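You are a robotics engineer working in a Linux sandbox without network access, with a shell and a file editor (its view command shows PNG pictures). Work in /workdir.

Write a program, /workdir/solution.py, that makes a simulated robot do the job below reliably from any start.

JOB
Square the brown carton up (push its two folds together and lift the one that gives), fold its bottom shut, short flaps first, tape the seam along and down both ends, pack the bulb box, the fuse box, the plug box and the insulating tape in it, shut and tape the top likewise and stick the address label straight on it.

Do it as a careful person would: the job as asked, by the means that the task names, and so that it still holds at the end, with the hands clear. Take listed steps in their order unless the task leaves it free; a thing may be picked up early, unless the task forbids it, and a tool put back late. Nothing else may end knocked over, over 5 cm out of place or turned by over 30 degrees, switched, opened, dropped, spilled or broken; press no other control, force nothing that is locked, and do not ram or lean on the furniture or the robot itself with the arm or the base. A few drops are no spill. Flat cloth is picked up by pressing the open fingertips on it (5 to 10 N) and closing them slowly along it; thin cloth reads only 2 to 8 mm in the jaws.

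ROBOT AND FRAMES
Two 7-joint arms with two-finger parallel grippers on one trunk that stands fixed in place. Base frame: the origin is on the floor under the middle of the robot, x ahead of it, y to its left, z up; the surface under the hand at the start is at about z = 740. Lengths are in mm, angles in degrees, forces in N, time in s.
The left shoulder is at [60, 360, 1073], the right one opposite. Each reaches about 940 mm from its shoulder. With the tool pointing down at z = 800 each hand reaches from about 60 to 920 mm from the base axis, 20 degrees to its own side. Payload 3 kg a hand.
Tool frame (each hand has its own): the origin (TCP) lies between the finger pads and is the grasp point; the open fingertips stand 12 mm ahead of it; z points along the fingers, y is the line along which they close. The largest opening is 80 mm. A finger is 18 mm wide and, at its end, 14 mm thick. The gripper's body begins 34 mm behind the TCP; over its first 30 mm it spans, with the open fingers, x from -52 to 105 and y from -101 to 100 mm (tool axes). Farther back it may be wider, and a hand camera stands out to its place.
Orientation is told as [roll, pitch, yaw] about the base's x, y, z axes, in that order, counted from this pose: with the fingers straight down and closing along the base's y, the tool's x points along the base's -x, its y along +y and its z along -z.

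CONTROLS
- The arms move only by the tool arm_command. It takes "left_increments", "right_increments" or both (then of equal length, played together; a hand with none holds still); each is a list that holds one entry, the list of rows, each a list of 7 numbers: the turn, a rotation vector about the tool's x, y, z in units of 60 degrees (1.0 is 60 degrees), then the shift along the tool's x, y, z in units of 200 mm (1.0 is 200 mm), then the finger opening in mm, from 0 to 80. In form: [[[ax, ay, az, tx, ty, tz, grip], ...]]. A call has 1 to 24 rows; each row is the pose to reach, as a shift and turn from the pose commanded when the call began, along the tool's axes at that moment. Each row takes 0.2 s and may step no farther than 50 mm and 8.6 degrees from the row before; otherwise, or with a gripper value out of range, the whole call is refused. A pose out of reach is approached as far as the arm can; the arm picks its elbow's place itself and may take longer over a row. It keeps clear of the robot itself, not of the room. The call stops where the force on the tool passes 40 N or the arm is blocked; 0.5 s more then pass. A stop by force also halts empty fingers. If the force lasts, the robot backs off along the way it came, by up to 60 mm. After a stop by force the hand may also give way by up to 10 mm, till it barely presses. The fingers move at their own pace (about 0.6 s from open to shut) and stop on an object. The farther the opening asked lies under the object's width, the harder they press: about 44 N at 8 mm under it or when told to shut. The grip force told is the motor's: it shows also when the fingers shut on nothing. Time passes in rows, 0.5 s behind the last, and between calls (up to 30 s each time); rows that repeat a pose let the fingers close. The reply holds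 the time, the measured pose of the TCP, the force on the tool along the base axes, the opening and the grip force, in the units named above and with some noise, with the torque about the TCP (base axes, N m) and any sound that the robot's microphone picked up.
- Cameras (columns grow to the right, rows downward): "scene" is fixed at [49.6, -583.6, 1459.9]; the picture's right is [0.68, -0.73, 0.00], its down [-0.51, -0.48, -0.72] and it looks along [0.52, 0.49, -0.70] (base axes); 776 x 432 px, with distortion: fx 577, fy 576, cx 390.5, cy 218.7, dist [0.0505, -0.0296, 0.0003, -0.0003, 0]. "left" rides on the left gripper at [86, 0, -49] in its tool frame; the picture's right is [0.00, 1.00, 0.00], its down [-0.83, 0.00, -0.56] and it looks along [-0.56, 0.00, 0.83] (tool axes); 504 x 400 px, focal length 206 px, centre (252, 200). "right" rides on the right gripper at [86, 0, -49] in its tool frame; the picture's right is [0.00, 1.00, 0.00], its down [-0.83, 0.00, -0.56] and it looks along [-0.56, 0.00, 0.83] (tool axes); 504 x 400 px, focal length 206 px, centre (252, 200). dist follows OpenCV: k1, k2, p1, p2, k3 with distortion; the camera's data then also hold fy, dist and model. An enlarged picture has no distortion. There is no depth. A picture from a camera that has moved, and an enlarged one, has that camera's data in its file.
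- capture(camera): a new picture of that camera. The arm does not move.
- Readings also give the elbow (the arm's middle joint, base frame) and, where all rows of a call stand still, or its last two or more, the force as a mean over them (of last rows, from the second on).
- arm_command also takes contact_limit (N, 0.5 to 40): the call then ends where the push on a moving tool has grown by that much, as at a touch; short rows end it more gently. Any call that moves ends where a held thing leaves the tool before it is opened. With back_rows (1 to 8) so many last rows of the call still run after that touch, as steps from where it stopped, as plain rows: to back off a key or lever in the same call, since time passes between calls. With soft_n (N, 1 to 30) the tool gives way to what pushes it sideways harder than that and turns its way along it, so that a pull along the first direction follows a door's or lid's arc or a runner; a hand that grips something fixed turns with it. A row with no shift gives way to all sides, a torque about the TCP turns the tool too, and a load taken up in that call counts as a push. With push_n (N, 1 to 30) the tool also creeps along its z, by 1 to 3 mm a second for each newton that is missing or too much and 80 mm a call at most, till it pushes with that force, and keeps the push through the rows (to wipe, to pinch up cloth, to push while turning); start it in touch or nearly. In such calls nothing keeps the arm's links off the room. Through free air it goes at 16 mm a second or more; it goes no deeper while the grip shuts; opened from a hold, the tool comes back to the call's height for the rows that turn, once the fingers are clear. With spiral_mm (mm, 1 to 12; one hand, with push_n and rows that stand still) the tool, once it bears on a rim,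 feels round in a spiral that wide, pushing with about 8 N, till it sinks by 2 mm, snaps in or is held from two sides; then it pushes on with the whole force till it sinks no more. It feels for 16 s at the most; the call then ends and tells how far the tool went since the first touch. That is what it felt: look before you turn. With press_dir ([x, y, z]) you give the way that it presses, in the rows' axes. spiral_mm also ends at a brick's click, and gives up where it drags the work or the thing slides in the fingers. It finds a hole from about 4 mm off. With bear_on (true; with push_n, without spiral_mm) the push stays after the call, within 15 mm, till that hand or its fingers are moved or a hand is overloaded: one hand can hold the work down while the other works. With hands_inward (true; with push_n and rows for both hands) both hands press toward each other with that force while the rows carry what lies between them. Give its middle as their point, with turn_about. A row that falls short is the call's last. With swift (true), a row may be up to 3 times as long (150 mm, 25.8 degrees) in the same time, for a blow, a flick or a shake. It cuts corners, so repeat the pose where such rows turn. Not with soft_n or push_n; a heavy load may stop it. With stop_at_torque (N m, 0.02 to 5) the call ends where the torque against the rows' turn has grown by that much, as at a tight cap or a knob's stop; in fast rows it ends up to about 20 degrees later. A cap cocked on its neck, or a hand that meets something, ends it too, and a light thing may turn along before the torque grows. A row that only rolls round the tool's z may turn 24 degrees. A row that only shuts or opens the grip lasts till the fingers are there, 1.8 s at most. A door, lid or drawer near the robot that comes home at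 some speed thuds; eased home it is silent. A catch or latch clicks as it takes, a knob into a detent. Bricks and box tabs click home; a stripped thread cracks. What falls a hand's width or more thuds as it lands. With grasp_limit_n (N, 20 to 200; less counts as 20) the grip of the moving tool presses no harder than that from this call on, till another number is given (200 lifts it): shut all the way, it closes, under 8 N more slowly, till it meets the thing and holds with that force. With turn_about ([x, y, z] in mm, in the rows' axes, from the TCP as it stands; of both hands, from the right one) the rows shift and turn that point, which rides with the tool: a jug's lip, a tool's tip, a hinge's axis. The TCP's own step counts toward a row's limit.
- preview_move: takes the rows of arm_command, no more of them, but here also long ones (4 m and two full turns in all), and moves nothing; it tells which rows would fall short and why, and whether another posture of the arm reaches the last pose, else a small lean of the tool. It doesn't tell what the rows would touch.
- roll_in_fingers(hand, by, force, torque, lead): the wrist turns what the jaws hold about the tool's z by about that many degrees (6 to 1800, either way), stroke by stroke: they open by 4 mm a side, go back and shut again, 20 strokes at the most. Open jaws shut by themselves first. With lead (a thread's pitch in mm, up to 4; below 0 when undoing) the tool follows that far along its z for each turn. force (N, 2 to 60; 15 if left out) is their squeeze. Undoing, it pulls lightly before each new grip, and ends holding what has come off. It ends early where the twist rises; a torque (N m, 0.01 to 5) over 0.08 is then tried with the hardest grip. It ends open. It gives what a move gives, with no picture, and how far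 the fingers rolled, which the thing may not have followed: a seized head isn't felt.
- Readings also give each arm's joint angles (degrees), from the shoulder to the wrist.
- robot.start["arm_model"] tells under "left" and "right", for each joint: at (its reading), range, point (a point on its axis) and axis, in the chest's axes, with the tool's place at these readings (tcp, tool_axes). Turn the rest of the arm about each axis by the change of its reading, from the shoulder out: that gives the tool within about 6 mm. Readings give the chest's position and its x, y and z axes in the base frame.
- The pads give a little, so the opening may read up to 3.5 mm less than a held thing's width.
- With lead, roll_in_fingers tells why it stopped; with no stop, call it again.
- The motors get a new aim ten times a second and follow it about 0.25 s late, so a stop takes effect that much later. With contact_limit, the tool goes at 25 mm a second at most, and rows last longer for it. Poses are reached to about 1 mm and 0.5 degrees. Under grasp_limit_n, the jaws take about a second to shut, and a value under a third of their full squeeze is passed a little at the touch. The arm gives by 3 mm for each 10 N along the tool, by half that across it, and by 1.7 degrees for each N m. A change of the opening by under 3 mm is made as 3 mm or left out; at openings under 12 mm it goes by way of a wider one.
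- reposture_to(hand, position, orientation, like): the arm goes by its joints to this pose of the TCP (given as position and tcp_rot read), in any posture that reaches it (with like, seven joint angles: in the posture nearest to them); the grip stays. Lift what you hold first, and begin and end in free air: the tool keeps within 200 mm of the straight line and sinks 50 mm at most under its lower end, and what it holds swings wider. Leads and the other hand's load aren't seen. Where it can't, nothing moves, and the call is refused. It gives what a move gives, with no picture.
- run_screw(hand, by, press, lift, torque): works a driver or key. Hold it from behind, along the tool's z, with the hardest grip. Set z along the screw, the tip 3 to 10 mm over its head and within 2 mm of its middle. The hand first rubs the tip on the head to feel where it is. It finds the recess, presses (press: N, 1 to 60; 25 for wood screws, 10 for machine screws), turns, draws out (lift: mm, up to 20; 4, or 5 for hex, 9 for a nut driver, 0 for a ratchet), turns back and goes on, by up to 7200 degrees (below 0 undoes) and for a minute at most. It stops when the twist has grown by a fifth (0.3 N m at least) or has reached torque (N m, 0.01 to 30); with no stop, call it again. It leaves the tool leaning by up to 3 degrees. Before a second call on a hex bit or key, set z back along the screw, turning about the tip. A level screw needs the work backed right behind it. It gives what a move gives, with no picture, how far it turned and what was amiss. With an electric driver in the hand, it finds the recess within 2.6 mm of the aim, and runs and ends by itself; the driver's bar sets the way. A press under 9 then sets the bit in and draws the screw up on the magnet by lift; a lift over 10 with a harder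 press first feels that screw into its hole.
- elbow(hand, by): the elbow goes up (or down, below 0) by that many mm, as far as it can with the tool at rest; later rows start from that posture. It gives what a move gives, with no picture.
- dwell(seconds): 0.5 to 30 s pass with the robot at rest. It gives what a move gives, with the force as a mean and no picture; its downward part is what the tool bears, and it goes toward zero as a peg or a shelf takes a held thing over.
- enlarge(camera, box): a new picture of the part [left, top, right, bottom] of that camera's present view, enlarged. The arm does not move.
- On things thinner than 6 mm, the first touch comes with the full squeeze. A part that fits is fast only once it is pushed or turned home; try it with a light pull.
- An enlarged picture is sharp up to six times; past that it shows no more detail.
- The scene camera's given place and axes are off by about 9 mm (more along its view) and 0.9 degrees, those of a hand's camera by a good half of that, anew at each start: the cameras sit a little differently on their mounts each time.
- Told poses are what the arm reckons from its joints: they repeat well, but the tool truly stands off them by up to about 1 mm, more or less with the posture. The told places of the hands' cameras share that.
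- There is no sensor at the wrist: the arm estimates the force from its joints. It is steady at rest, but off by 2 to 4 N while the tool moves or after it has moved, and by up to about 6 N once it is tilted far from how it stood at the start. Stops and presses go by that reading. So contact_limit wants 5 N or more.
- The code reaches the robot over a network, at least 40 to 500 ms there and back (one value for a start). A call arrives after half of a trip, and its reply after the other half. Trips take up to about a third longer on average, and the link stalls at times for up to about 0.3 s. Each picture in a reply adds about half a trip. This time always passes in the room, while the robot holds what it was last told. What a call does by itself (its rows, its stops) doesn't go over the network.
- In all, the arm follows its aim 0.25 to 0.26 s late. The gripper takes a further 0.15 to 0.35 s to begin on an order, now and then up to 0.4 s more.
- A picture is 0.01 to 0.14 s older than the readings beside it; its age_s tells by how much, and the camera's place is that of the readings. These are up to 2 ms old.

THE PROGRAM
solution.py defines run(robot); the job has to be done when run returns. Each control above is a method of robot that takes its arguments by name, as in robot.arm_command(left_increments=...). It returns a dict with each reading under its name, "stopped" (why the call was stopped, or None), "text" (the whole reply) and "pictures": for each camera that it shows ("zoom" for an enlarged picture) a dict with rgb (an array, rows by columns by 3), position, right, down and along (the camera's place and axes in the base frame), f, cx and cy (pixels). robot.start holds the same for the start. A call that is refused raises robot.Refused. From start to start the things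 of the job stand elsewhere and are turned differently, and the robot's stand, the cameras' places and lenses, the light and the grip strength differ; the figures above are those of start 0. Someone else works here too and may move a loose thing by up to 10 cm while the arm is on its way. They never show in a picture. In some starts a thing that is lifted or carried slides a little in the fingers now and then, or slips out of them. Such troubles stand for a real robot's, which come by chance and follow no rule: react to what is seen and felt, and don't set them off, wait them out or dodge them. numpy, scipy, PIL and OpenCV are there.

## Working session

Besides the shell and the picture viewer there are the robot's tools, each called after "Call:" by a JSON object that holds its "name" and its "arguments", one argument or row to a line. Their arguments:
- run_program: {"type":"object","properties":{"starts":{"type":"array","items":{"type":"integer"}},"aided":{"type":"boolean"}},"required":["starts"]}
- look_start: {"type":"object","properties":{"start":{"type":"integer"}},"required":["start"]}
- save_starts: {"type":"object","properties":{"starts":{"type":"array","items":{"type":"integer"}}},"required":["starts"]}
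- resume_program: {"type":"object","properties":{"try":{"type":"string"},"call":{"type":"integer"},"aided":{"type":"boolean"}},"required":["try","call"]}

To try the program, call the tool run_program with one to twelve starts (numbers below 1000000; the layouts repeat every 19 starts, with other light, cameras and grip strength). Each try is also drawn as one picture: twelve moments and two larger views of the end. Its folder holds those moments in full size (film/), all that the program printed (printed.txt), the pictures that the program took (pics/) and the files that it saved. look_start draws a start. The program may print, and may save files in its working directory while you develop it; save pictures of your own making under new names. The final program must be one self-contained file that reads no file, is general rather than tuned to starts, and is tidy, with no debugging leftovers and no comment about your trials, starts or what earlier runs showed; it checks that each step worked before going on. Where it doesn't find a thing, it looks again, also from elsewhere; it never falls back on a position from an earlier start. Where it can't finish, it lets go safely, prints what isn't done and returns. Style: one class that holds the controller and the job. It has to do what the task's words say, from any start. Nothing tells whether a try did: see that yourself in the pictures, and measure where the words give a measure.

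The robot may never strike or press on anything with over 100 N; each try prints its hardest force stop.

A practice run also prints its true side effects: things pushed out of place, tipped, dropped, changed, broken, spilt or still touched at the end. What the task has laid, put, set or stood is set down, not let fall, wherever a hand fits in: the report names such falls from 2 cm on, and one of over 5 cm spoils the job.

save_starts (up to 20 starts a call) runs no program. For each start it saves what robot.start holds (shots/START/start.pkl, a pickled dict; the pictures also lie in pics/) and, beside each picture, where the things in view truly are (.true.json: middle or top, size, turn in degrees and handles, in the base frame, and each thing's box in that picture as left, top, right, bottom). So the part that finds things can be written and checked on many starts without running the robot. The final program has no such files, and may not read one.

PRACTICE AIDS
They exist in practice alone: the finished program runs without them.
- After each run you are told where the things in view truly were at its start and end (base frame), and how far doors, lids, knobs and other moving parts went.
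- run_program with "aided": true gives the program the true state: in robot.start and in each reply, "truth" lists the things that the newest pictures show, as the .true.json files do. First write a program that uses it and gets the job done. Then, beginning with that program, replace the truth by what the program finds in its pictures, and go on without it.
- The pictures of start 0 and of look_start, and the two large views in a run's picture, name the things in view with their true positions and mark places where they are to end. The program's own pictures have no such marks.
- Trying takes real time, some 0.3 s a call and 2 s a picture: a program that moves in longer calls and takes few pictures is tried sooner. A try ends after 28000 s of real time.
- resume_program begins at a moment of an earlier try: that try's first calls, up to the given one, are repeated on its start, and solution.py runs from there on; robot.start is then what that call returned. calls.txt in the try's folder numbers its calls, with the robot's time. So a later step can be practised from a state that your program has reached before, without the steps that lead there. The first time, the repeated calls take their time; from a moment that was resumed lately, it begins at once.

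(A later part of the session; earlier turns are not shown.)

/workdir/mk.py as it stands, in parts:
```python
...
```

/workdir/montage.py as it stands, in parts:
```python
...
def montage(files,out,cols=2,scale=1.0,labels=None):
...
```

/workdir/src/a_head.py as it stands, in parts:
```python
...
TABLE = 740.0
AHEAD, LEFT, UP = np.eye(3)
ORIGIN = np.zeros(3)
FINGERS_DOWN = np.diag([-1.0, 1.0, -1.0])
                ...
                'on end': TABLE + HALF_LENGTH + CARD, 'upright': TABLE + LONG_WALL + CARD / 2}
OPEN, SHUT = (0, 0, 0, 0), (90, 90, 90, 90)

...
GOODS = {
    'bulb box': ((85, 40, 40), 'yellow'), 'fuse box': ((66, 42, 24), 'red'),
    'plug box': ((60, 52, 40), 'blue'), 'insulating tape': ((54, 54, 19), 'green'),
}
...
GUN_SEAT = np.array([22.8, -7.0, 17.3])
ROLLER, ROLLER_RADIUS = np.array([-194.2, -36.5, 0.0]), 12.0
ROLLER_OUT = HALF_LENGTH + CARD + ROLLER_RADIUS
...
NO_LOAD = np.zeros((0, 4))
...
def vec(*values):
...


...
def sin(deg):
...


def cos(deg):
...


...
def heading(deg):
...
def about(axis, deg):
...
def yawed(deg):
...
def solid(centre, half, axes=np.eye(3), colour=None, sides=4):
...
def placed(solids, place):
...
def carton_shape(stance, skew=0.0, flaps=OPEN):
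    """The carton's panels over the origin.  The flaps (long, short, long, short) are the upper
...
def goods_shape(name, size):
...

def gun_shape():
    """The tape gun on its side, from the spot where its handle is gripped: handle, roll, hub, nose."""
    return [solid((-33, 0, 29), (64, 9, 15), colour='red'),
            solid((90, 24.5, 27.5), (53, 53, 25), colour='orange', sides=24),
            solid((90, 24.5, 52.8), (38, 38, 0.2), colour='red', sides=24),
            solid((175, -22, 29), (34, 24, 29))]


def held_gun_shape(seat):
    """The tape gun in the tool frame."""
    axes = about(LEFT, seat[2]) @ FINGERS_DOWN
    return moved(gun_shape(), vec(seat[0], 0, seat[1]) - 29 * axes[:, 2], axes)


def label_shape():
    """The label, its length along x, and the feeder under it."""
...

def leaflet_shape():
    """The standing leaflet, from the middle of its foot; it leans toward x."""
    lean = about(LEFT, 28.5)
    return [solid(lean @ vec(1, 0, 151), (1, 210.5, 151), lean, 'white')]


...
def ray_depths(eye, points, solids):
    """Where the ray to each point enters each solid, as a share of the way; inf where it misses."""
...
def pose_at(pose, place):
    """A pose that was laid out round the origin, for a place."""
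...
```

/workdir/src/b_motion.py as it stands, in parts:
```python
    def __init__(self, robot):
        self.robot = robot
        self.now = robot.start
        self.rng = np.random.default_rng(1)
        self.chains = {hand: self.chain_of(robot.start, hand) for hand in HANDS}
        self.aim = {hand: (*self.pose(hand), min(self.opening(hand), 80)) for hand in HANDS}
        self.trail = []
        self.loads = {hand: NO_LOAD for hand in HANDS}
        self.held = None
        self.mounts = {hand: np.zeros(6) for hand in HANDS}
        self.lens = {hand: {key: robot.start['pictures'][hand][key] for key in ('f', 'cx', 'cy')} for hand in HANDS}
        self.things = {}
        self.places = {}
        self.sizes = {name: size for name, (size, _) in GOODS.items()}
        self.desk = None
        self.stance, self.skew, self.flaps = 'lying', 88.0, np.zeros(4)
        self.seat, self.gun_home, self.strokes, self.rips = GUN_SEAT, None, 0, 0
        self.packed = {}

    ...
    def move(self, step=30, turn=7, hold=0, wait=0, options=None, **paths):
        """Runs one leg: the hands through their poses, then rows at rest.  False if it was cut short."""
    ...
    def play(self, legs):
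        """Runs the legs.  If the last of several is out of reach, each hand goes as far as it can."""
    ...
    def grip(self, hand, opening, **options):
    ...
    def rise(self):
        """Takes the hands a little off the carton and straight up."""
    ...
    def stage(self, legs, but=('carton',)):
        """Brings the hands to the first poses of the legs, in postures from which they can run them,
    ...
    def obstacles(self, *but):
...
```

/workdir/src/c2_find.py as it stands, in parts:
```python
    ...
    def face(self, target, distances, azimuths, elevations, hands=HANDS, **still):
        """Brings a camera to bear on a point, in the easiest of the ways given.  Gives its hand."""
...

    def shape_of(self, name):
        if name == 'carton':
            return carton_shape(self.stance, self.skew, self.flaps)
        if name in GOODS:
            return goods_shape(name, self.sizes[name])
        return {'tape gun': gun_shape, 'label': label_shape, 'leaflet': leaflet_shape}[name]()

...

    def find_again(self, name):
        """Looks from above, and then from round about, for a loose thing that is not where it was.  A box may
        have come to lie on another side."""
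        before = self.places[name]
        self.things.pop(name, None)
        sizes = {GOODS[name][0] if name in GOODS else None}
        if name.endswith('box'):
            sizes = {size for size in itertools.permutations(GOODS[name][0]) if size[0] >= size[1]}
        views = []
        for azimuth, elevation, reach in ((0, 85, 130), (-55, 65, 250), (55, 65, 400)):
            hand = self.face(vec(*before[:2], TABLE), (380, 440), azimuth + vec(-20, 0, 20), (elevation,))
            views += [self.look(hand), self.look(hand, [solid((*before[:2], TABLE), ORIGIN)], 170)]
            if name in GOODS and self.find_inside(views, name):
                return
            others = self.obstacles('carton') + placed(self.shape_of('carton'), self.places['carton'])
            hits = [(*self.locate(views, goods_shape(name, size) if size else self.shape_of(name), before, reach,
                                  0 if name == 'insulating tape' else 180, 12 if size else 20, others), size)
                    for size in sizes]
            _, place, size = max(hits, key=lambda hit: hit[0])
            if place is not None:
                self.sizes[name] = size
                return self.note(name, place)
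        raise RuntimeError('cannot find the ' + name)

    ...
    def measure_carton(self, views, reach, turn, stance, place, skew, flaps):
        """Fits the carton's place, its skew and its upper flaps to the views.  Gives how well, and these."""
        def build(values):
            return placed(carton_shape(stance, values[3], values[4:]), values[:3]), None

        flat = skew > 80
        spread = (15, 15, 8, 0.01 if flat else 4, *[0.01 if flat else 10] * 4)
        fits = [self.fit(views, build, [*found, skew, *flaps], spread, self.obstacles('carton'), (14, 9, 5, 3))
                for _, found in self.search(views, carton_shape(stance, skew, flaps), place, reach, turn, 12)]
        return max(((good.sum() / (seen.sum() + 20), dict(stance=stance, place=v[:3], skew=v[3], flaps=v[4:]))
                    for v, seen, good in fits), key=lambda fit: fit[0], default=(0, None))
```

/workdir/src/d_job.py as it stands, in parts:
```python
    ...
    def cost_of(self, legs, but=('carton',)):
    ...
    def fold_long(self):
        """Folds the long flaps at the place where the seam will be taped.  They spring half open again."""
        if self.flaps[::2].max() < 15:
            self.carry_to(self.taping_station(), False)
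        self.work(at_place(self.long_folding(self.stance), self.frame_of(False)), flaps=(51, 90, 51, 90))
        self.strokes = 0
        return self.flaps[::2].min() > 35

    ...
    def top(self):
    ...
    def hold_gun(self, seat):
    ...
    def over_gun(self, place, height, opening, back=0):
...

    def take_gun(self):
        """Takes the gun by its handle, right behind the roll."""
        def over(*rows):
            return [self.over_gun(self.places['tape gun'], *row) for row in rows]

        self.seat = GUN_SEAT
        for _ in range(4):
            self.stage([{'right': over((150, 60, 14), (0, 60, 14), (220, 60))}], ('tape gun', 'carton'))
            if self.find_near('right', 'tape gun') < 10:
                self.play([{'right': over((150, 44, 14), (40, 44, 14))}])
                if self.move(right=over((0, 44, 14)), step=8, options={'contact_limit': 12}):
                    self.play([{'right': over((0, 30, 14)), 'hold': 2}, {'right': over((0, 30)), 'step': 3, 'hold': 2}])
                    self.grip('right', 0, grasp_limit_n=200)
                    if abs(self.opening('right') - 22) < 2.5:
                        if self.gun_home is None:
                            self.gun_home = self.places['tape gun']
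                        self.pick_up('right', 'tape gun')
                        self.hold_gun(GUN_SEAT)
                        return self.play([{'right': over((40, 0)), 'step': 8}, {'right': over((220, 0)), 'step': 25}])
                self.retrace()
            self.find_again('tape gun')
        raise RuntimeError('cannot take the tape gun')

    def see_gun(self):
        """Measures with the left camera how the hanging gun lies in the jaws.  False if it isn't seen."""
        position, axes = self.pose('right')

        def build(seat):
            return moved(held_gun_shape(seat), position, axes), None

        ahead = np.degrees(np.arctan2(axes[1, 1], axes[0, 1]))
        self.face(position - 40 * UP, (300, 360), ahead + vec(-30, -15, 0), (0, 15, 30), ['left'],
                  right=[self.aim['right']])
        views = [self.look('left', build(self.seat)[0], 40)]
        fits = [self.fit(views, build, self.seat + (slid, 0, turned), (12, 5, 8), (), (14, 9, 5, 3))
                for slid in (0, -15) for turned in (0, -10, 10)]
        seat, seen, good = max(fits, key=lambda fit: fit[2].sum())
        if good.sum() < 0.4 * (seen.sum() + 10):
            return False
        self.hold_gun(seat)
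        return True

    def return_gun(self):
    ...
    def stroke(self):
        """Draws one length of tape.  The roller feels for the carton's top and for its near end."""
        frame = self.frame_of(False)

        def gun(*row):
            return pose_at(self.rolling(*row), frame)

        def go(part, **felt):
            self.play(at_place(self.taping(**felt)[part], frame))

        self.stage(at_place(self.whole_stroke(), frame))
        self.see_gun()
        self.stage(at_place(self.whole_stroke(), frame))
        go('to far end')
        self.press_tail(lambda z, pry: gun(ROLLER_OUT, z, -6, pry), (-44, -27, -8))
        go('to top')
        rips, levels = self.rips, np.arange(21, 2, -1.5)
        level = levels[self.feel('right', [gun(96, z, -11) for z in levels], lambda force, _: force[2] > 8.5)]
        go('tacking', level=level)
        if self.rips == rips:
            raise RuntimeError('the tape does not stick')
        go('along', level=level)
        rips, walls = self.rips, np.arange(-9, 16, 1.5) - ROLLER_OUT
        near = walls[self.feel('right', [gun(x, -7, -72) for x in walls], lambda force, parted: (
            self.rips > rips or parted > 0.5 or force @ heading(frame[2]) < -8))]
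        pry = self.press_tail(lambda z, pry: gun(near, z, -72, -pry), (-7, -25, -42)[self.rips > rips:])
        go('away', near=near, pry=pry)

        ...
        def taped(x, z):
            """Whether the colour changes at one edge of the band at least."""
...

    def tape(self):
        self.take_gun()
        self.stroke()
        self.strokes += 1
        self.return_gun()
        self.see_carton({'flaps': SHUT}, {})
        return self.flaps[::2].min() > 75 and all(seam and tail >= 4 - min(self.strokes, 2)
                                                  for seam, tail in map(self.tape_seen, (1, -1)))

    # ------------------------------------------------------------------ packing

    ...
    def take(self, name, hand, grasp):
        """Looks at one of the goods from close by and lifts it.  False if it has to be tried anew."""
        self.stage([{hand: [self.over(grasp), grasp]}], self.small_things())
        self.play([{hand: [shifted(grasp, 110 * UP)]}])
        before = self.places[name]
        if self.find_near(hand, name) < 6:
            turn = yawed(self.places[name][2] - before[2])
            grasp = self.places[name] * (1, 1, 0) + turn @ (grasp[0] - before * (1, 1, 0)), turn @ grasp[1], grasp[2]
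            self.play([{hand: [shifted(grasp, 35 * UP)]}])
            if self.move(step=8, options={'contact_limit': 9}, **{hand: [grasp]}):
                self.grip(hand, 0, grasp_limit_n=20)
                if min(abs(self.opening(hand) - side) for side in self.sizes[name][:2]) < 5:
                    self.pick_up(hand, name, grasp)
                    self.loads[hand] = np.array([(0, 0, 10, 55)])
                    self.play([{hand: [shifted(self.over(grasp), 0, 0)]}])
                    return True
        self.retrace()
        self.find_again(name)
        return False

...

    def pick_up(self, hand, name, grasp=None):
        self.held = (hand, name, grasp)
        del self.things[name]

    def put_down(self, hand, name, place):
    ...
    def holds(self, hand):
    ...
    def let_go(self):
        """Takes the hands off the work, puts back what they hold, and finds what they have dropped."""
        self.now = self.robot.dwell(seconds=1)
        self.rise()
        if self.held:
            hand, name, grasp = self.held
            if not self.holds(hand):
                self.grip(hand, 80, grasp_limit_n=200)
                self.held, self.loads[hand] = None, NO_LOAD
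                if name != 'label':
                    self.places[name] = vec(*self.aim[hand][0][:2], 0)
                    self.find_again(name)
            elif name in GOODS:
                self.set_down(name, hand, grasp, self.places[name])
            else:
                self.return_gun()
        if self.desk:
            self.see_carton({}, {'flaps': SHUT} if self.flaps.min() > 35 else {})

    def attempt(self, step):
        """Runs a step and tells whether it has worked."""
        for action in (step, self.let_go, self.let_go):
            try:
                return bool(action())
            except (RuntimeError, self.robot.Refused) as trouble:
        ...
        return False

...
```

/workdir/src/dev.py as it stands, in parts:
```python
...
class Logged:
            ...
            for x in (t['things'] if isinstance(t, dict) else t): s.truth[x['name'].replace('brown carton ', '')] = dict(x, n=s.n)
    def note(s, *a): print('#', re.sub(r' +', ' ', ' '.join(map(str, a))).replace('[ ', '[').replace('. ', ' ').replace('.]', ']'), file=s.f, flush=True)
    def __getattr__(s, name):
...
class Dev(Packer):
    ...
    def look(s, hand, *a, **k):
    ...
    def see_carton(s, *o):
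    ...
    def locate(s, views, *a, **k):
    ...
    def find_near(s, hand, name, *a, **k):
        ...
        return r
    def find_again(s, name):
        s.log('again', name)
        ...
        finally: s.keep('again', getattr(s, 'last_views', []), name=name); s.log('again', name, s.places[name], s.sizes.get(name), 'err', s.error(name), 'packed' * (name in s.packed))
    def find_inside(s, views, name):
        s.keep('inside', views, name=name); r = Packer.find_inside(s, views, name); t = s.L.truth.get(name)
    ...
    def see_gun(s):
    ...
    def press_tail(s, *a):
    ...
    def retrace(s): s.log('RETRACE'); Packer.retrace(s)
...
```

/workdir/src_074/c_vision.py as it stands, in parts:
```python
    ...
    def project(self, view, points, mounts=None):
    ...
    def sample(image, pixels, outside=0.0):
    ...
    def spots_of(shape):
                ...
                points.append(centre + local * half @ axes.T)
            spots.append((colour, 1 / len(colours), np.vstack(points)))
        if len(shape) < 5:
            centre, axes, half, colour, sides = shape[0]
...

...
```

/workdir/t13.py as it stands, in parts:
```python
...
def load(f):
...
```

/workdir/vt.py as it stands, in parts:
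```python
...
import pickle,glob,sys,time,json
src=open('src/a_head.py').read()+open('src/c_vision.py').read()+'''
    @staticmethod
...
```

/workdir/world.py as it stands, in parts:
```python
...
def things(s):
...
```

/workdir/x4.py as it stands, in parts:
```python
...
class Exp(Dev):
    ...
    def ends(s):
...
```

View /workdir/runs/075_start8/film.png

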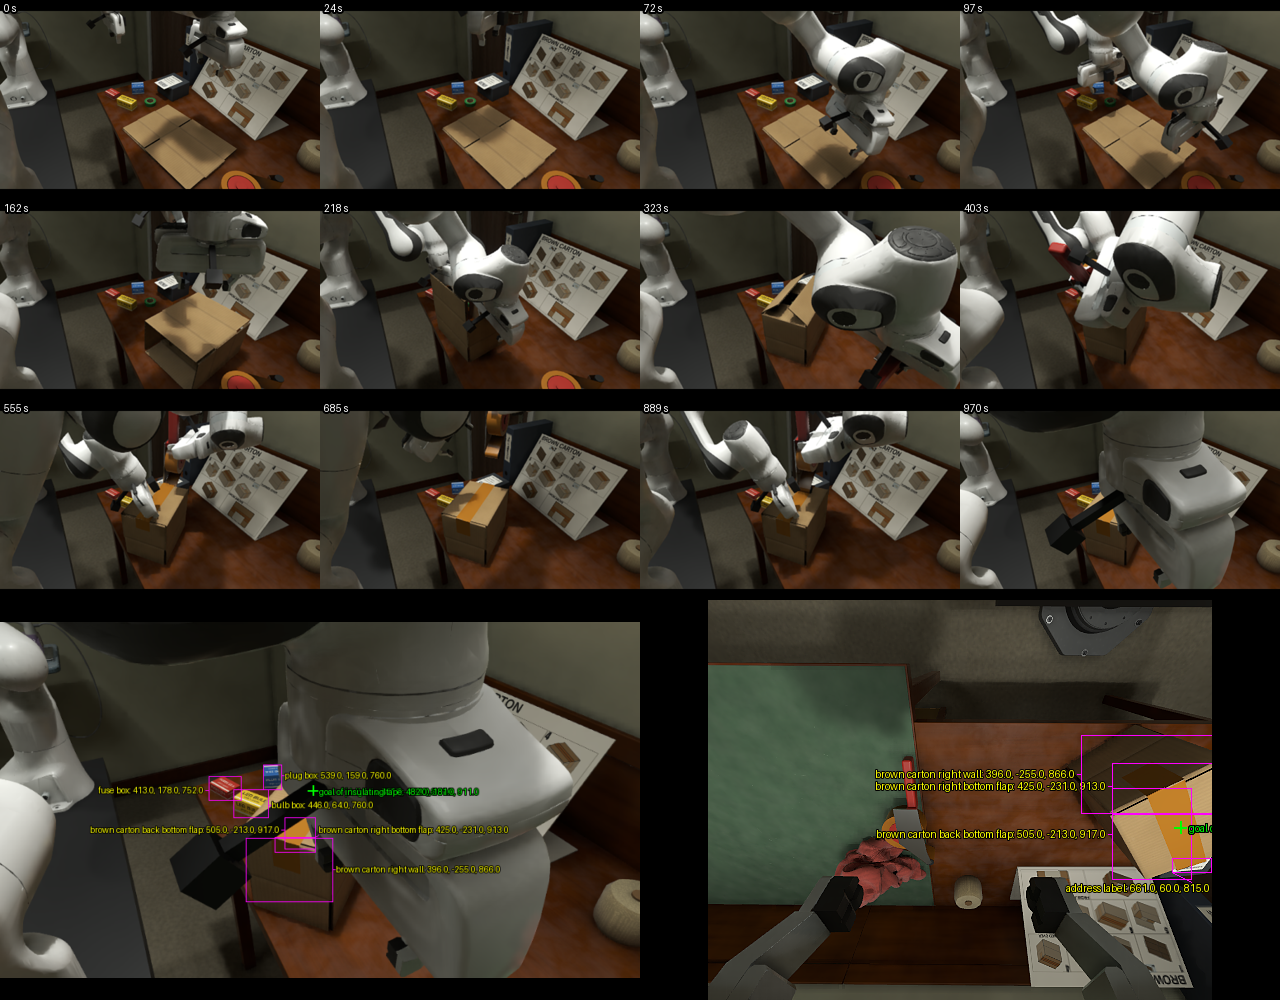

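```bash
cd /workdir && grep -a '^49[5-9] \|^50[0-4] ' runs/075_start8/log.txt | sed 's/ T\[[^]]*\]//' | cut -c1-260; grep -a '^45[2-6] ' runs/074_start0/log.txt | sed 's/ T\[[^]]*\]//' | cut -c1-260; python3 - <<'E'
from t13 import *
P,d=load('runs/075_start8/v514_again.pkl'); ims=[(255*(v['rgb']/255)**.7).astype('uint8') for v in d['views']]
print(len(ims), d['truth']['red tape gun'])
montage(ims,'v/a.png',2,1.2,[str(i) for i in range(len(ims))])
E
```

```text
495 repostu t930   |l [577 302 1127] [10 -10 -32] F[-1 0 2] w80.1 g0 q[2 -14 5 129 -4 51 -21]
496 repostu t933   |l [331 560 1130] [0 0 0] F[1 -1 1] w80.1 g0 q[-18 -42 -15 147 -10 75 -26]
497 repostu t934   |r [370 -354 1120] [25 54 -28] F[2 -5 -2] w21.9 g21 q[-32 -17 9 134 33 112 15]
498 repostu t935   |r [419 -398 1064] [30 33 -22] F[0 -3 -2] w21.9 g21 q[-26 -14 4 136 30 91 -1]
499 repostu t937   |r [465 -448 1021] [26 13 -15] F[-1 -2 -4] w21.9 g21 q[-22 -11 -1 138 26 70 -17]
500 repostu t938   |r [506 -499 996] [17 -6 -5] F[-1 0 -2] w21.9 g21 q[-15 -8 -7 140 22 50 -33]
501 repostu t940  STOP stopped (right hand): the held thing left the tool; the commanded pose is now the measured one |r [536 -541 992] [2 -17 9] F[2 -2 0] w0.0 g16 q[-15 -5 -8 142 20 31 -48] >>heard: thud / stopped (right hand): the held thing left the tool; 
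502 dwell t941 {'seconds': 1}  |l [331 560 1130] [0 0 0] F[1 0 1] w80.1 g0 q[-18 -42 -15 147 -10 75 -26] |r [536 -541 992] [2 -17 9] F[2 -1 0] T[0.15 0.25 -0.01] w0.0 g17 q[-15 -5 -8 142 20 31 -48]
503 arm_com t945   |r [539 -556 1142] [2 -18 9] F[0 -1 -1] w0.0 g17 q[-17 -15 -8 128 12 54 -40]
504 arm_com t948 {'grasp_limit_n': 200}  |r [539 -556 1142] [2 -18 9] F[2 -2 0] w79.7 g0 q[-17 -15 -8 128 12 54 -40]
452 repostu t1024   |l [491 443 1105] [10 -2 -4] F[0 1 -2] w80.1 g0 q[0 -22 -7 138 -14 62 -3]
453 repostu t1025   |l [575 211 1037] [13 -8 -12] F[1 2 -1] w80.1 g0 q[18 -2 2 129 -18 49 20]
454 repostu t1028   |l [513 -194 959] [0 -28 -24] F[1 2 -1] w80.1 g0 q[55 27 -5 106 -26 24 49]
455 repostu t1029   |r [530 -483 1051] [20 -16 -10] F[-1 -2 -6] w21.3 g44 q[-38 -14 17 140 37 48 -38]
456 repostu t1030  STOP stopped (right hand): the held thing left the tool; the commanded pose is now the measured one |r [556 -448 1092] [29 -12 -16] F[0 -2 1] w0.0 g34 q[-36 -13 16 133 41 57 -30] >>heard: thud / stopped (right hand): the held thing left the 
4 {'name': 'red tape gun', 'centre': [571.0, -687.0, 767.0], 'size': [307.0, 125.0, 58.0], 'yaw': -1.0, 'tilt': 176, 'foot_top_z': [727.0, 808.0], 'handles': [[478.0, -669.0, 761.0]], 'n': 514}
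```

View /workdir/v/a.png

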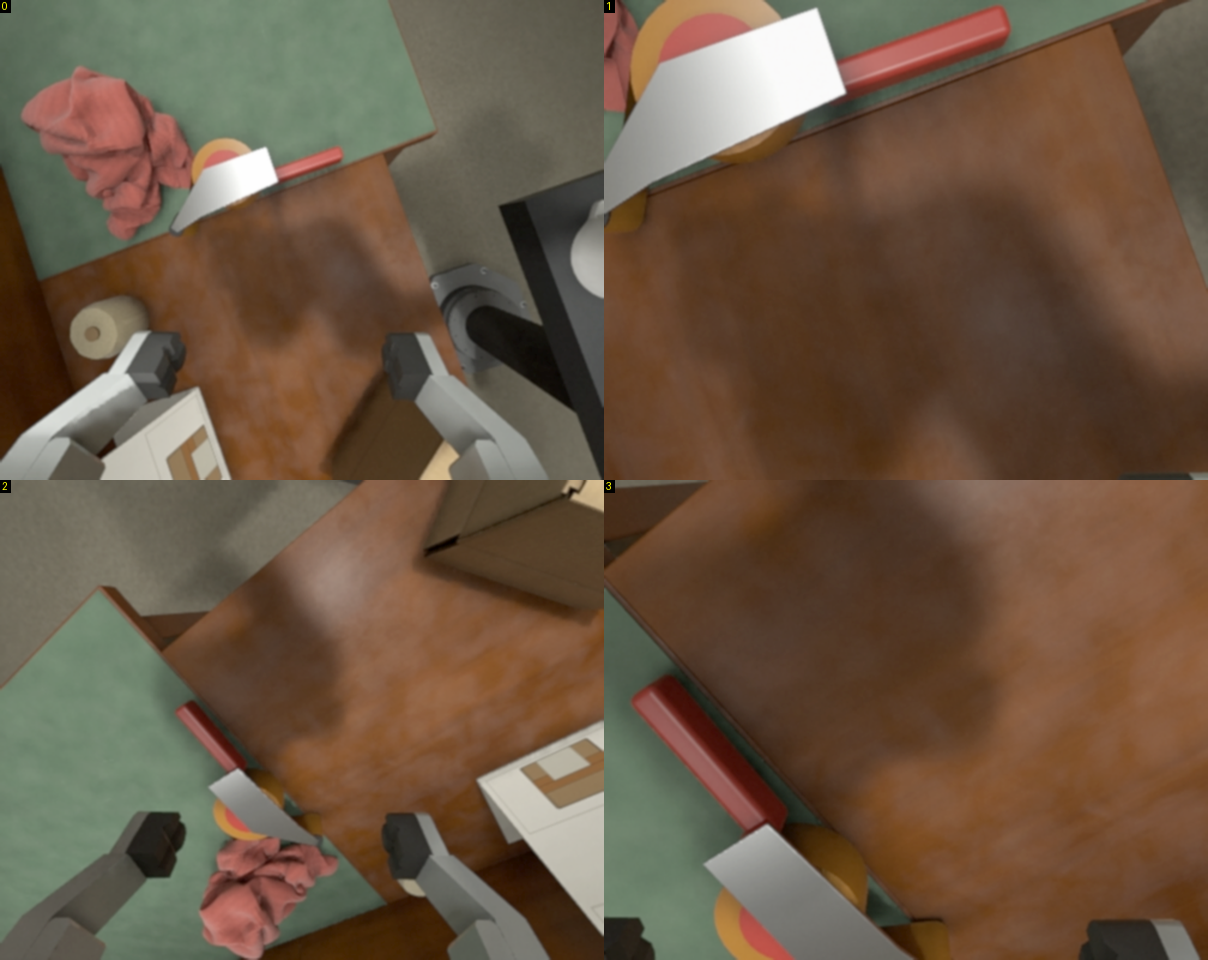

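```bash
cd /workdir && grep -a 'g4[345] ' runs/074_start0/log.txt | grep -a '|r' | sed 's/ T\[[^]]*\]//; s/ q\[[^]]*\]//g' | cut -c1-120 | awk '$1>160' | head -40; grep -a -B6 'left the tool' runs/072_start8/log.txt | sed 's/ T\[[^]]*\]//; s/ q\[[^]]*\]//g'| cut -c1-170 | head -8; head -2 runs/052_start15/log.txt | cut -c1-420
```

```text
164 arm_com t371 {'grasp_limit_n': 200}  |r [467 -543 769] [0 -17 7] F[0 -2 -1] w22.0 g44
165 arm_com t374   |r [467 -543 809] [0 -17 7] F[-1 -1 -5] w22.0 g44
166 arm_com t376   |r [467 -544 988] [0 -17 7] F[0 -2 -5] w22.0 g44
170 repostu t385   |r [547 -495 1054] [15 -18 -12] F[1 -2 -4] w22.0 g44
171 repostu t387   |r [606 -428 1129] [29 -10 -27] F[1 -3 -5] w22.0 g44
172 repostu t389   |r [642 -352 1213] [38 4 -36] F[0 -3 -4] w22.0 g45
173 repostu t391   |r [631 -208 1183] [36 40 -31] F[1 -2 -4] w22.0 g44
174 repostu t393   |r [585 -111 1201] [19 72 -32] F[1 -1 -3] w22.0 g44
181 repostu t405   |r [585 -112 1201] [20 71 -32] F[2 0 -3] w22.0 g44
182 arm_com t406   |l [382 -157 1215] [-78 8 82] F[2 0 1] w80.1 g0 |r [585 -112 1201] [20 71 -32] F[2 0 -3] T[-0.31 -0.3
190 repostu t419   |r [585 -112 1200] [20 72 -32] F[0 0 -3] w22.0 g44
231 arm_com t515 {'contact_limit': 12, 'grasp_limit_n': 200}  |r [468 -543 770] [0 -17 7] F[0 -1 -3] w22.0 g44
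387 arm_com t858   |r [568 -320 898] [0 0 0] F[0 0 1] w3.1 g44
388 arm_com t863   |r [635 -247 900] [0 0 69] F[-1 -1 -1] w3.1 g44
389 arm_com t866   |r [637 -212 899] [0 0 90] F[-1 1 0] w3.1 g45
415 arm_com t941   |r [644 -210 898] [0 0 90] F[1 -1 1] w3.1 g44
416 arm_com t946   |r [593 -235 899] [0 0 30] F[1 0 1] w3.1 g44
449 arm_com t1018 {'grasp_limit_n': 200}  |r [468 -540 769] [0 -17 8] F[-4 2 8] w22.0 g44
450 arm_com t1020   |r [468 -540 810] [0 -17 8] F[0 -2 -4] w21.3 g44
451 arm_com t1022   |r [468 -540 989] [0 -17 8] F[0 -1 -5] w21.3 g44
455 repostu t1029   |r [530 -483 1051] [20 -16 -10] F[-1 -2 -6] w21.3 g44
340 enlarge t0 {'camera': 'right'} 
# near insulating tape 1.7555940305767377 [548.5 32.9 3.4] err [-0.5 0.9 -0 ] q0.48
341 arm_com t712   |r [548 34 793] [0 25 154] F[1 -2 1] w74.5 g0
342 arm_com t714 {'contact_limit': 9}  |r [549 33 758] [0 25 154] F[2 -2 1] w74.5 g0
343 arm_com t716 {'grasp_limit_n': 20}  |r [549 33 758] [0 25 154] F[1 -1 1] w52.9 g21
344 arm_com t718   |r [548 33 975] [0 25 154] F[2 -2 -1] w52.9 g0
345 repostu t719  STOP stopped (right hand): the held thing left the tool; the commanded pose is now the measured one |r [548 33 975] [0 25 154] F[2 -2 -1] w0.0 g16 >>hea
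# FAIL RuntimeError('a move was stopped: stopped (right hand): the held thing left the tool; the commanded pose is now the measured one') pack:1650/set_down:1631/stage:37
1 arm_com t896.7  stopped in row 16 (right hand): the held thing left the tool; the commanded pose is now the measured one |r [472.6 -599.4 1112.9] [10.3 4.7 9.6] F[0.1 -0.5 0.6] T[-0.01 0.0 0.03] w0.0 g26 q[-111 66 111 114 -49 102 2] >>heard: thud / stops so far: 3, the hardest at 48 N / stopped in row 16 (right hand): the held thing left the tool; the commanded pose is now the measured one
# ABORT
```

```bash
cd /workdir && grep -a -B9 -A2 '^449 ' runs/074_start0/log.txt | sed 's/ q\[[^]]*\]//g' | cut -c1-150;  grep -a -B7 -A2 '^164 ' runs/074_start0/log.txt | sed 's/ q\[[^]]*\]//g' | cut -c1-150; echo; grep -a ' w2[0-9]\.[0-9] g[0-9] \| w[345][0-9]\.[0-9] g[1-9] ' runs/07[2-5]*/log.txt | sed 's/ T\[[^]]*\]//; s/ q\[[^]]*\]//g' | cut -c6-150 | head; for r in runs/07[245]*; do echo $r $(grep -a -A2 "grasp_limit_n': 200}  |r.* 76[89]\]" $r/log.txt | grep -ao 'F\[[^]]*\] \|w2[0-9.]* g[0-9]*' | tr '\n' ' '); done | cut -c1-260
```

```text
441 repostu t1002   |l [330 560 1130] [0 0 0] F[2 2 1] T[-0.23 0.22 -0.05] w80.1 g0
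442 repostu t1004   |r [509 -392 1007] [2 -12 36] F[-1 -1 0] T[0.14 0.01 -0.09] w80.1 g0
443 repostu t1006   |r [454 -542 919] [0 -18 8] F[-1 -2 -1] T[0.36 0.07 0.07] w80.1 g0
444 enlarge t0 {'camera': 'right'} 
# near tape gun 0.4 [444.5 -543.5 7.5] err [2.9 3.1 0.5] q0.53
445 arm_com t1009   |r [454 -542 809] [0 -18 8] F[0 -2 -2] T[0.21 -0.09 0.14] w44.1 g0
446 arm_com t1012 {'contact_limit': 12}  |r [454 -542 770] [0 -18 8] F[0 -1 -1] T[0.16 0.06 0.03] w44.1 g0
447 arm_com t1013   |r [454 -542 770] [0 -18 8] F[0 -1 -1] T[0.16 0.06 0.02] w30.1 g0
448 arm_com t1015   |r [468 -540 769] [0 -18 8] F[-2 -1 0] T[-0.09 -0.13 0.08] w29.7 g0
449 arm_com t1018 {'grasp_limit_n': 200}  |r [468 -540 769] [0 -17 8] F[-4 2 8] T[0.52 0.27 0.0] w22.0 g44
450 arm_com t1020   |r [468 -540 810] [0 -17 8] F[0 -2 -4] T[-0.05 -0.03 0.05] w21.3 g44
451 arm_com t1022   |r [468 -540 989] [0 -17 8] F[0 -1 -5] T[-0.03 0.31 -0.04] w21.3 g44
158 repostu t360   |r [451 -547 919] [0 -17 8] F[1 -1 -1] T[0.13 -0.11 0.21] w80.1 g0
159 enlarge t0 {'camera': 'right'} 
# near tape gun 2.4 [443.5 -546 7.4] err [2.9 3.5 0.4] q0.55
160 arm_com t362   |r [453 -545 809] [0 -17 7] F[-1 -1 1] T[0.09 -0.1 0.23] w44.1 g0
161 arm_com t365 {'contact_limit': 12}  |r [454 -545 770] [0 -17 7] F[0 0 -1] T[-0.1 -0.07 -0.09] w44.1 g0
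162 arm_com t366   |r [453 -545 770] [0 -17 7] F[-1 0 -1] T[-0.1 -0.06 -0.09] w30.1 g0
163 arm_com t369   |r [467 -543 769] [0 -17 7] F[-2 -1 -1] T[-0.1 -0.13 -0.01] w30.1 g0
164 arm_com t371 {'grasp_limit_n': 200}  |r [467 -543 769] [0 -17 7] F[0 -2 -1] T[0.0 0.37 0.21] w22.0 g44
165 arm_com t374   |r [467 -543 809] [0 -17 7] F[-1 -1 -5] T[-0.17 0.07 -0.06] w22.0 g44
166 arm_com t376   |r [467 -544 988] [0 -17 7] F[0 -2 -5] T[0.03 0.18 0.11] w22.0 g44

072_start15/log.txt:165 arm_com t335   |r [480 -600 769] [0 -17 11] F[-1 -2 2] w29.9 g0
072_start15/log.txt:166 arm_com t337   |r [493 -597 769] [0 -17 11] F[-2 0 2] w29.9 g0
072_start5/log.txt:537 arm_com t1079   |l [625 58 835] [52 0 -92] F[-4 2 1] w30.4 g1
072_start6/log.txt:82 arm_com t150   |l [446 -127 867] [0 -28 -90] F[0 2 -2] w39.9 g1 |r [447 -411 879] [0 0 90] F[0 0 -2] T[-0.15 -0.05 -0.05] w
072_start8/log.txt:161 arm_com t326   |r [512 -554 769] [0 -17 16] F[1 -2 1] w29.9 g0
072_start8/log.txt:162 arm_com t328   |r [525 -550 769] [0 -17 16] F[0 -1 0] w29.9 g0
074_start0/log.txt:448 arm_com t1015   |r [468 -540 769] [0 -18 8] F[-2 -1 0] w29.7 g0
074_start15/log.txt:163 arm_com t344   |r [480 -600 769] [0 -17 11] F[0 0 2] w29.9 g0
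074_start15/log.txt:164 arm_com t346   |r [493 -597 769] [0 -17 11] F[-2 -1 3] w29.9 g0
074_start15/log.txt:486 arm_com t1030   |r [482 -598 769] [0 -17 10] F[-2 -1 4] w29.9 g0
runs/072_start1 F[-2 1 0] w22.0 g21 F[0 2 -5] w22.0 g20 F[1 2 -6] w22.0 g21
runs/072_start15 F[-1 -2 2] w22.1 g33 F[0 0 -2] w22.1 g32 F[-1 -1 -3] w22.1 g33
runs/072_start2 F[1 0 0] w22.1 g38 F[1 0 -5] w22.1 g39 F[1 1 -6] w22.1 g40 F[2 0 1] w22.1 g39 F[2 0 0] F[1 2 2]
runs/072_start5 F[-2 3 4] w22.0 g41 F[-2 -1 -4] w22.0 g40 F[-2 0 -5] w22.0 g41 F[-1 3 1] w22.0 g41 F[-1 1 -5] w22.0 g41 F[0 2 -6] w22.0 g41
runs/072_start6 F[0 0 1] w22.1 g44 F[0 1 -4] w22.1 g44 F[2 0 -3] w22.1 g44 F[0 2 -3] w22.1 g44 F[1 2 2] F[1 1 0]
runs/072_start8 F[0 0 0] w21.9 g22 F[2 0 -5] w21.9 g21 F[2 -1 -3] w21.9 g21
runs/074_start0 F[0 -2 -1] w22.0 g44 F[-1 -1 -5] w22.0 g44 F[0 -2 -5] w22.0 g44 F[-4 2 8] w22.0 g44 F[0 -2 -4] w21.3 g44 F[0 -1 -5] w21.3 g44
runs/074_start1 F[0 1 0] w22.0 g21 F[2 1 -6] w22.0 g21 F[0 0 -5] w22.0 g21 F[-1 1 -5] w22.0 g21 F[-3 1 -1] F[0 0 0] F[-1 1 1] w22.0 g21 F[0 1 -3] w22.0 g21 F[1 2 -5] w22.0 g21 F[-3 -1 1] w22.0 g21 F[-1 0 -5] w22.0 g21 F[-1 1 -6] w22.0 g20
runs/074_start15 F[-2 0 2] w22.1 g33 F[-1 -2 -3] w22.1 g33 F[0 0 -3] w22.1 g33 F[-2 -1 3] w22.1 g33 F[-1 -1 -3] w22.1 g33 F[0 -1 -2] w22.1 g33 F[0 0 2] w22.1 g33 F[-2 0 2] F[0 0 1]
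runs/074_start2 F[1 0 0] w22.1 g39 F[0 0 -4] w22.1 g39 F[1 0 -6] w22.1 g39 F[1 0 2] w22.1 g39 F[0 2 -5] w22.1 g39 F[0 0 -5] w22.1 g39 F[3 1 2] w22.1 g39 F[1 2 2] F[1 2 1] F[-1 0 0] w22.1 g39 F[1 1 -5] w22.1 g39 F[2 3 -5] w22.1 g39 F[1 1 -1] w22.1 g39 F[1 1 -5]
runs/074_start3 F[-1 0 0] w22.0 g26 F[0 -1 -5] w22.0 g26 F[0 -2 -5] w22.0 g26 F[-1 -2 1] w22.0 g26 F[2 0 -4] w22.0 g26 F[0 -1 -4] w22.0 g26
runs/074_start8 F[1 -2 2] w21.9 g21 F[-1 -3 -4] w21.9 g21 F[1 -2 -3] w21.9 g21
runs/075_start8 F[-1 0 1] w21.9 g21 F[-1 -2 -6] w21.9 g21 F[1 -1 -4] w21.9 g21 F[-1 -2 1] w21.9 g21 F[1 -3 -4] w21.9 g21 F[1 -1 -4] w21.9 g21 F[2 -3 0] w21.9 g21 F[2 -2 -5] w21.9 g21 F[1 -3 -3] w21.9 g21
```

```bash
cd /workdir && python3 - <<'E'
from t13 import *
P,d=load('runs/075_start8/v514_again.pkl'); ims=[]
o=vec(571,-687,0)-55*heading(-1)+18*heading(89)
us=np.arange(-130,240.,.5); vs=np.arange(100,-100.,-.5)
for v in (d['views'][0],d['views'][2]):
  for z in (794,776):
    pts=np.array([[(u,w,z) for u in us] for w in vs])@yawed(-1).T+o
    im=(255*(P.sample(v['rgb'],P.project(v,pts))/255)**.7).astype('uint8').copy()
    for u in range(-100,240,50): cv2.line(im,(2*(u+130),0),(2*(u+130),400),(0,255,255) if u==0 else (0,0,255),1)
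    for w in range(-50,51,50): cv2.line(im,(0,200-2*w),(740,200-2*w),(0,255,255) if w==0 else (0,0,255),1)
    ims.append(im)
montage(ims,'v/a.png',2,.8,['0 794','0 776','2 794','2 776'])
E
```

```text
(no output)
```

View /workdir/v/a.png

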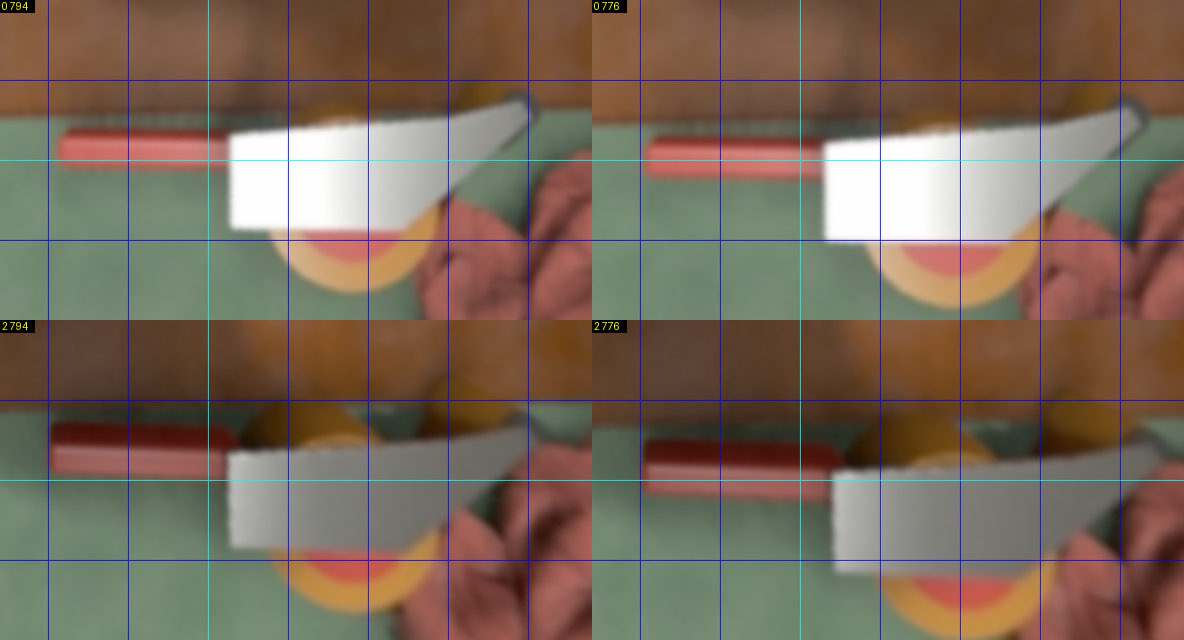

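```bash
cd /workdir && cat > ed.py <<'E'
def sub(f,a,b,n=1):
    s=open('src/'+f).read(); assert s.count(a)>=1,(f,a[:60]); assert n!=1 or s.count(a)==1,(f,a[:60],s.count(a)); open('src/'+f,'w').write(s.replace(a,b))
def between(f,a,b,new):
    s=open('src/'+f).read(); i=s.index(a); j=s.index(b,i) if b else len(s); open('src/'+f,'w').write(s[:i]+new+s[j:])
E
sed -i 's/self\.sizes/self.lies/g' src/*.py; sed -i 's/s\.sizes/s.lies/g; s/'"'sizes'"'/'"'lies'"'/' src/dev.py dry2.py
python3 - <<'E'
from ed import *
between('a_head.py','def gun_shape():','def held_gun_shape','''def gun_shape(side=1):
    """The tape gun on its plate, from a spot on its handle: handle, roll, hub, nose.  Or with the plate on top."""
    if side < 0:
        return [solid((-42, 0, 21), (55, 9, 15), colour='red'),
                solid((90, -24.5, 26), (53, 53, 25), colour='orange', sides=24),
                solid((80, -10, 54), (67, 33, 1)), solid((175, 22, 29), (34, 24, 29))]
    return [solid((-33, 0, 29), (64, 9, 15), colour='red'),
            solid((90, 24.5, 27.5), (53, 53, 25), colour='orange', sides=24),
            solid((90, 24.5, 52.8), (38, 38, 0.2), colour='red', sides=24),
            solid((175, -22, 29), (34, 24, 29))]


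''')
sub('a_head.py','''def leaflet_shape():''','''def ways_to_lie(name):
    """How a loose thing can lie, the usual way first: a size with the height last, or the gun's upper side."""
    if name not in GOODS:
        return [1, -1] if name == 'tape gun' else [None]
    size = GOODS[name][0]
    others = {other for other in itertools.permutations(size) if other[0] >= other[1]} - {size}
    return [size] + sorted(others) * name.endswith('box')


def leaflet_shape():''')
sub('b_motion.py',"self.lies = {name: size for name, (size, _) in GOODS.items()}","self.lies = {name: ways_to_lie(name)[0] for name in (*GOODS, 'tape gun')}")
sub('c_vision.py',"""            spots.append((colour, 1 / len(colours), np.vstack(points)))
""","""            points = np.vstack(points)
            lids = [s for s in shape if s[3] is None]
            if lids:
                points = points[ray_depths(1000 * UP, points, lids).min(1) > 1]
            spots.append((colour, 1 / len(colours), points))
""")
between('c2_find.py','    def shape_of(self, name):','    def note(','''    def shape_of(self, name, lie=None):
        if name == 'carton':
            return carton_shape(self.stance, self.skew, self.flaps)
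        if name in GOODS:
            return goods_shape(name, lie or self.lies[name])
        if name == 'tape gun':
            return gun_shape(lie or self.lies[name])
        return label_shape() if name == 'label' else leaflet_shape()

''')
between('c2_find.py','    def find_again(','    def find_inside(','''    def find_again(self, name):
        """Looks from above, and then from round about, for a loose thing that is not where it was.  It may have
        come to lie on another side."""
        before = self.places[name]
        self.things.pop(name, None)
        views = []
        for azimuth, elevation, reach in ((0, 85, 170), (-55, 65, 280), (55, 65, 400)):
            hand = self.face(vec(*before[:2], TABLE), (380, 440), azimuth + vec(-20, 0, 20), (elevation,))
            views += [self.look(hand), self.look(hand, [solid((*before[:2], TABLE), ORIGIN)], 220)]
            if name in GOODS and self.find_inside(views, name):
                return
            others = self.obstacles('carton') + placed(self.shape_of('carton'), self.places['carton'])
            turn = {'insulating tape': 0, 'tape gun': 180, 'label': 180}.get(name, 90)
            hits = [(*self.locate(views, self.shape_of(name, lie), before, reach, turn, 13, others), lie)
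                    for lie in ways_to_lie(name)]
            _, place, lie = max(hits, key=lambda hit: hit[0])
            if place is not None:
                self.lies[name] = lie
                return self.note(name, place)
        raise RuntimeError('cannot find the ' + name)

''')
sub('c2_find.py',"""        flat = skew > 80
        spread = (15, 15, 8, 0.01 if flat else 4, *[0.01 if flat else 10] * 4)""","""        flat = skew > 80
        spread = (15, 15, 8, 0.01 if flat else 4, *[0.01 if flat or np.allclose(flaps, SHUT, 0, 1) else 10] * 4)""")
between('d_job.py','    def take_gun(self):','    def see_gun(self):','''    def take_gun(self):
        """Takes the gun by its handle, right behind the roll."""
        def over(*rows):
            return [self.over_gun(self.places['tape gun'], *row) for row in rows]

        self.seat = GUN_SEAT
        for _ in range(5):
            if self.lies['tape gun'] < 0:
                self.turn_gun_over()
                continue
            self.stage([{'right': over((150, 60, 14), (0, 60, 14), (220, 60))}], ('tape gun', 'carton'))
            if self.find_near('right', 'tape gun') < 10:
                self.play([{'right': over((150, 44, 14), (40, 44, 14))}])
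                if self.move(right=over((0, 44, 14)), step=8, options={'contact_limit': 12}):
                    self.play([{'right': over((0, 30, 14)), 'hold': 2}, {'right': over((0, 30)), 'step': 3, 'hold': 2}])
                    self.grip('right', 0, grasp_limit_n=200)
                    width = self.opening('right')
                    self.play([{'right': over((20, 0)), 'step': 5, 'hold': 2}])
                    if abs(width - HANDLE) < 2.5 and abs(self.opening('right') - width) < 0.45:
                        if self.gun_home is None:
                            self.gun_home = self.places['tape gun']
                        self.pick_up('right', 'tape gun', self.return_gun)
                        self.hold_gun(GUN_SEAT)
                        return self.play([{'right': over((220, 0)), 'step': 20}])
                self.retrace()
            self.find_again('tape gun')
        raise RuntimeError('cannot take the tape gun')

    @staticmethod
    def swinging(place, flip, *rows):
        """The hand on the end of the gun's handle, which is raised by an angle about the gun's nose."""
        return [pose_at((vec(205 - 284 * cos(raised), 0, TABLE + 24 + 284 * sin(raised) + lift),
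                         about(LEFT, -pitch) @ yawed(flip) @ FINGERS_DOWN, opening), place)
                for raised, lift, pitch, opening in rows]

    def turn_gun_over(self):
        """Lifts the gun lightly by the end of its handle, so that it hangs, and lays it down on its other side."""
        def raising(flip):
            arc = [(raised, 0, 0, 0) for raised in range(0, 81, 10)] + [(85, 70, 0, 0)]
            return [{'right': self.swinging(self.places['tape gun'], flip, *rows), 'step': 14}
                    for rows in ([(0, 150, 0, 56)], [(0, 30, 0, 56)], [(0, 0, 0, 56)], arc)]

        def laying(flip):
            arc = [(raised, 2, max(raised - 25, 0), 0) for raised in range(70, -1, -10)]
            return [{'right': self.swinging(home, 180 - flip, *rows), 'step': 10} for rows in ([(70, 90, 45, 0)], arc)]

        def lay_down():
            self.stage(laying(flip))
            self.move(**laying(flip)[1], options={'contact_limit': 25})
            self.grip('right', 56, grasp_limit_n=200)
            self.put_down('right', 'tape gun', home)
            self.rise()
            self.find_again('tape gun')

        home = self.places['tape gun'] if self.gun_home is None else self.gun_home
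        flip = min((0, 180), key=lambda flip: sum(self.cost_of(legs, ('tape gun', 'carton'))
                                                  for legs in (raising(flip), laying(flip))))
        self.stage(raising(flip), ('tape gun', 'carton'))
        self.find_near('right', 'tape gun')
        *approach, down, up = raising(flip)
        self.play(approach)
        self.move(**down, options={'contact_limit': 12})
        self.grip('right', 0, grasp_limit_n=20)
        if abs(self.opening('right') - HANDLE) > 5:
            self.retrace()
            return self.find_again('tape gun')
        self.pick_up('right', 'tape gun', lay_down)
        self.loads['right'] = np.array([(0, 0, 70, 40), (0, 0, 165, 85), (0, 0, 245, 55)])
        self.play([up])
        lay_down()

''')
sub('a_head.py',"ROLLER, ROLLER_RADIUS = np.array([-194.2, -36.5, 0.0]), 12.0","ROLLER, ROLLER_RADIUS, HANDLE = np.array([-194.2, -36.5, 0.0]), 12.0, 22.0")
sub('d_job.py',"pry = self.press_tail(lambda z, pry: gun(near, z, -72, -pry), (-7, -25, -42)[self.rips > rips:])",
"pry = self.press_tail(lambda z, pry: gun(near, z - min(pry, 6), -72, -pry), (-7, -25, -43)[self.rips > rips:])")
between('d_job.py','    def tape(self):','    # ------------------------------------------------------------------ packing','''    def taped(self):
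        """Whether tape lies along the seam and down both ends.  After a second stroke, shorter tails will do."""
        self.see_carton({'flaps': SHUT})
        seams, tails = zip(*map(self.tape_seen, (1, -1)))
        if not any(seams):
            self.see_carton({'flaps': SPRUNG})
        return all(seams) and min(tails) >= (3 if self.strokes < 2 else 2)

    def tape(self):
        """Draws a length of tape, unless one has been drawn that is yet to be looked at."""
        if self.strokes == self.strokes_seen:
            self.take_gun()
            self.stroke()
            self.strokes += 1
            self.return_gun()
        done = self.taped()
        self.strokes_seen = self.strokes
        return done

    def fetch_gun(self):
        """Takes the gun back to its place if it has been left elsewhere."""
        if self.gun_home is not None:
            self.take_gun()
            self.return_gun()
        return True

''')
sub('a_head.py',"OPEN, SHUT = (0, 0, 0, 0), (90, 90, 90, 90)","OPEN, SPRUNG, SHUT = (0, 0, 0, 0), (51, 90, 51, 90), (90, 90, 90, 90)")
sub('d_job.py',"flaps=(51, 90, 51, 90))\n        self.strokes = 0","flaps=SPRUNG)\n        self.strokes = self.strokes_seen = 0")
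sub('b_motion.py',"self.seat, self.gun_home, self.strokes, self.rips = GUN_SEAT, None, 0, 0","self.seat, self.gun_home = GUN_SEAT, None\n        self.strokes = self.strokes_seen = self.rips = 0")
sub('d_job.py',"self.pick_up(hand, name, grasp)\n","self.pick_up(hand, name, functools.partial(self.set_down, name, hand, grasp, self.places[name]))\n")
sub('d_job.py',"""    def pick_up(self, hand, name, grasp=None):
        self.held = (hand, name, grasp)""","""    def pick_up(self, hand, name, put_back):
        self.held = (hand, name, put_back)""")
between('d_job.py',"            hand, name, grasp = self.held","    def attempt(",'''            hand, name, put_back = self.held
            if self.holds(hand):
                put_back()
            else:
                self.grip(hand, 80, grasp_limit_n=200)
                self.held, self.loads[hand] = None, NO_LOAD
                if name != 'label':
                    self.places[name] = vec(*self.aim[hand][0][:2], 0)
                    self.find_again(name)
        if self.desk:
            self.see_carton()

''')
E
grep -n "def steps" -A26 src/d_job.py
```

```text
859:    def steps(self):
860-        def shutting(end):
861-            return [(f'folding the short {end} flaps', self.fold_short), (f'folding the long {end} flaps', self.fold_long),
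862-                    (f'taping the {end}', self.tape)]
863-
864-        return [('finding the things', self.survey), ('squaring the carton', self.square_up),
865-                ('standing it up', self.stand_up), *shutting('bottom'), ('tipping it on end', self.tip_on_end),
866-                ('tipping it upright', self.tip_upright), ('spreading the flaps', self.spread_flaps),
867-                *[(f'packing the {name}', functools.partial(self.pack, name)) for name in GOODS],
868-                ('raising the flaps', self.raise_flaps), *shutting('top'), ('sticking the label on', self.label),
869-                ('clearing the hands', self.clear)]
870-
871-    def clear(self):
872-        self.stage([])
873-        return True
874-
875-    def run(self):
876-        steps = self.steps()
877-        for number, (_, step) in enumerate(steps):
878-            if not any(self.attempt(step) for _ in range(4)):
879-                print('Not done: ' + ', '.join(name for name, _ in steps[number:-1]) + '.')
880-                self.attempt(self.clear)
881-                return
882-
883-
884-def run(robot):
885-    Packer(robot).run()
```

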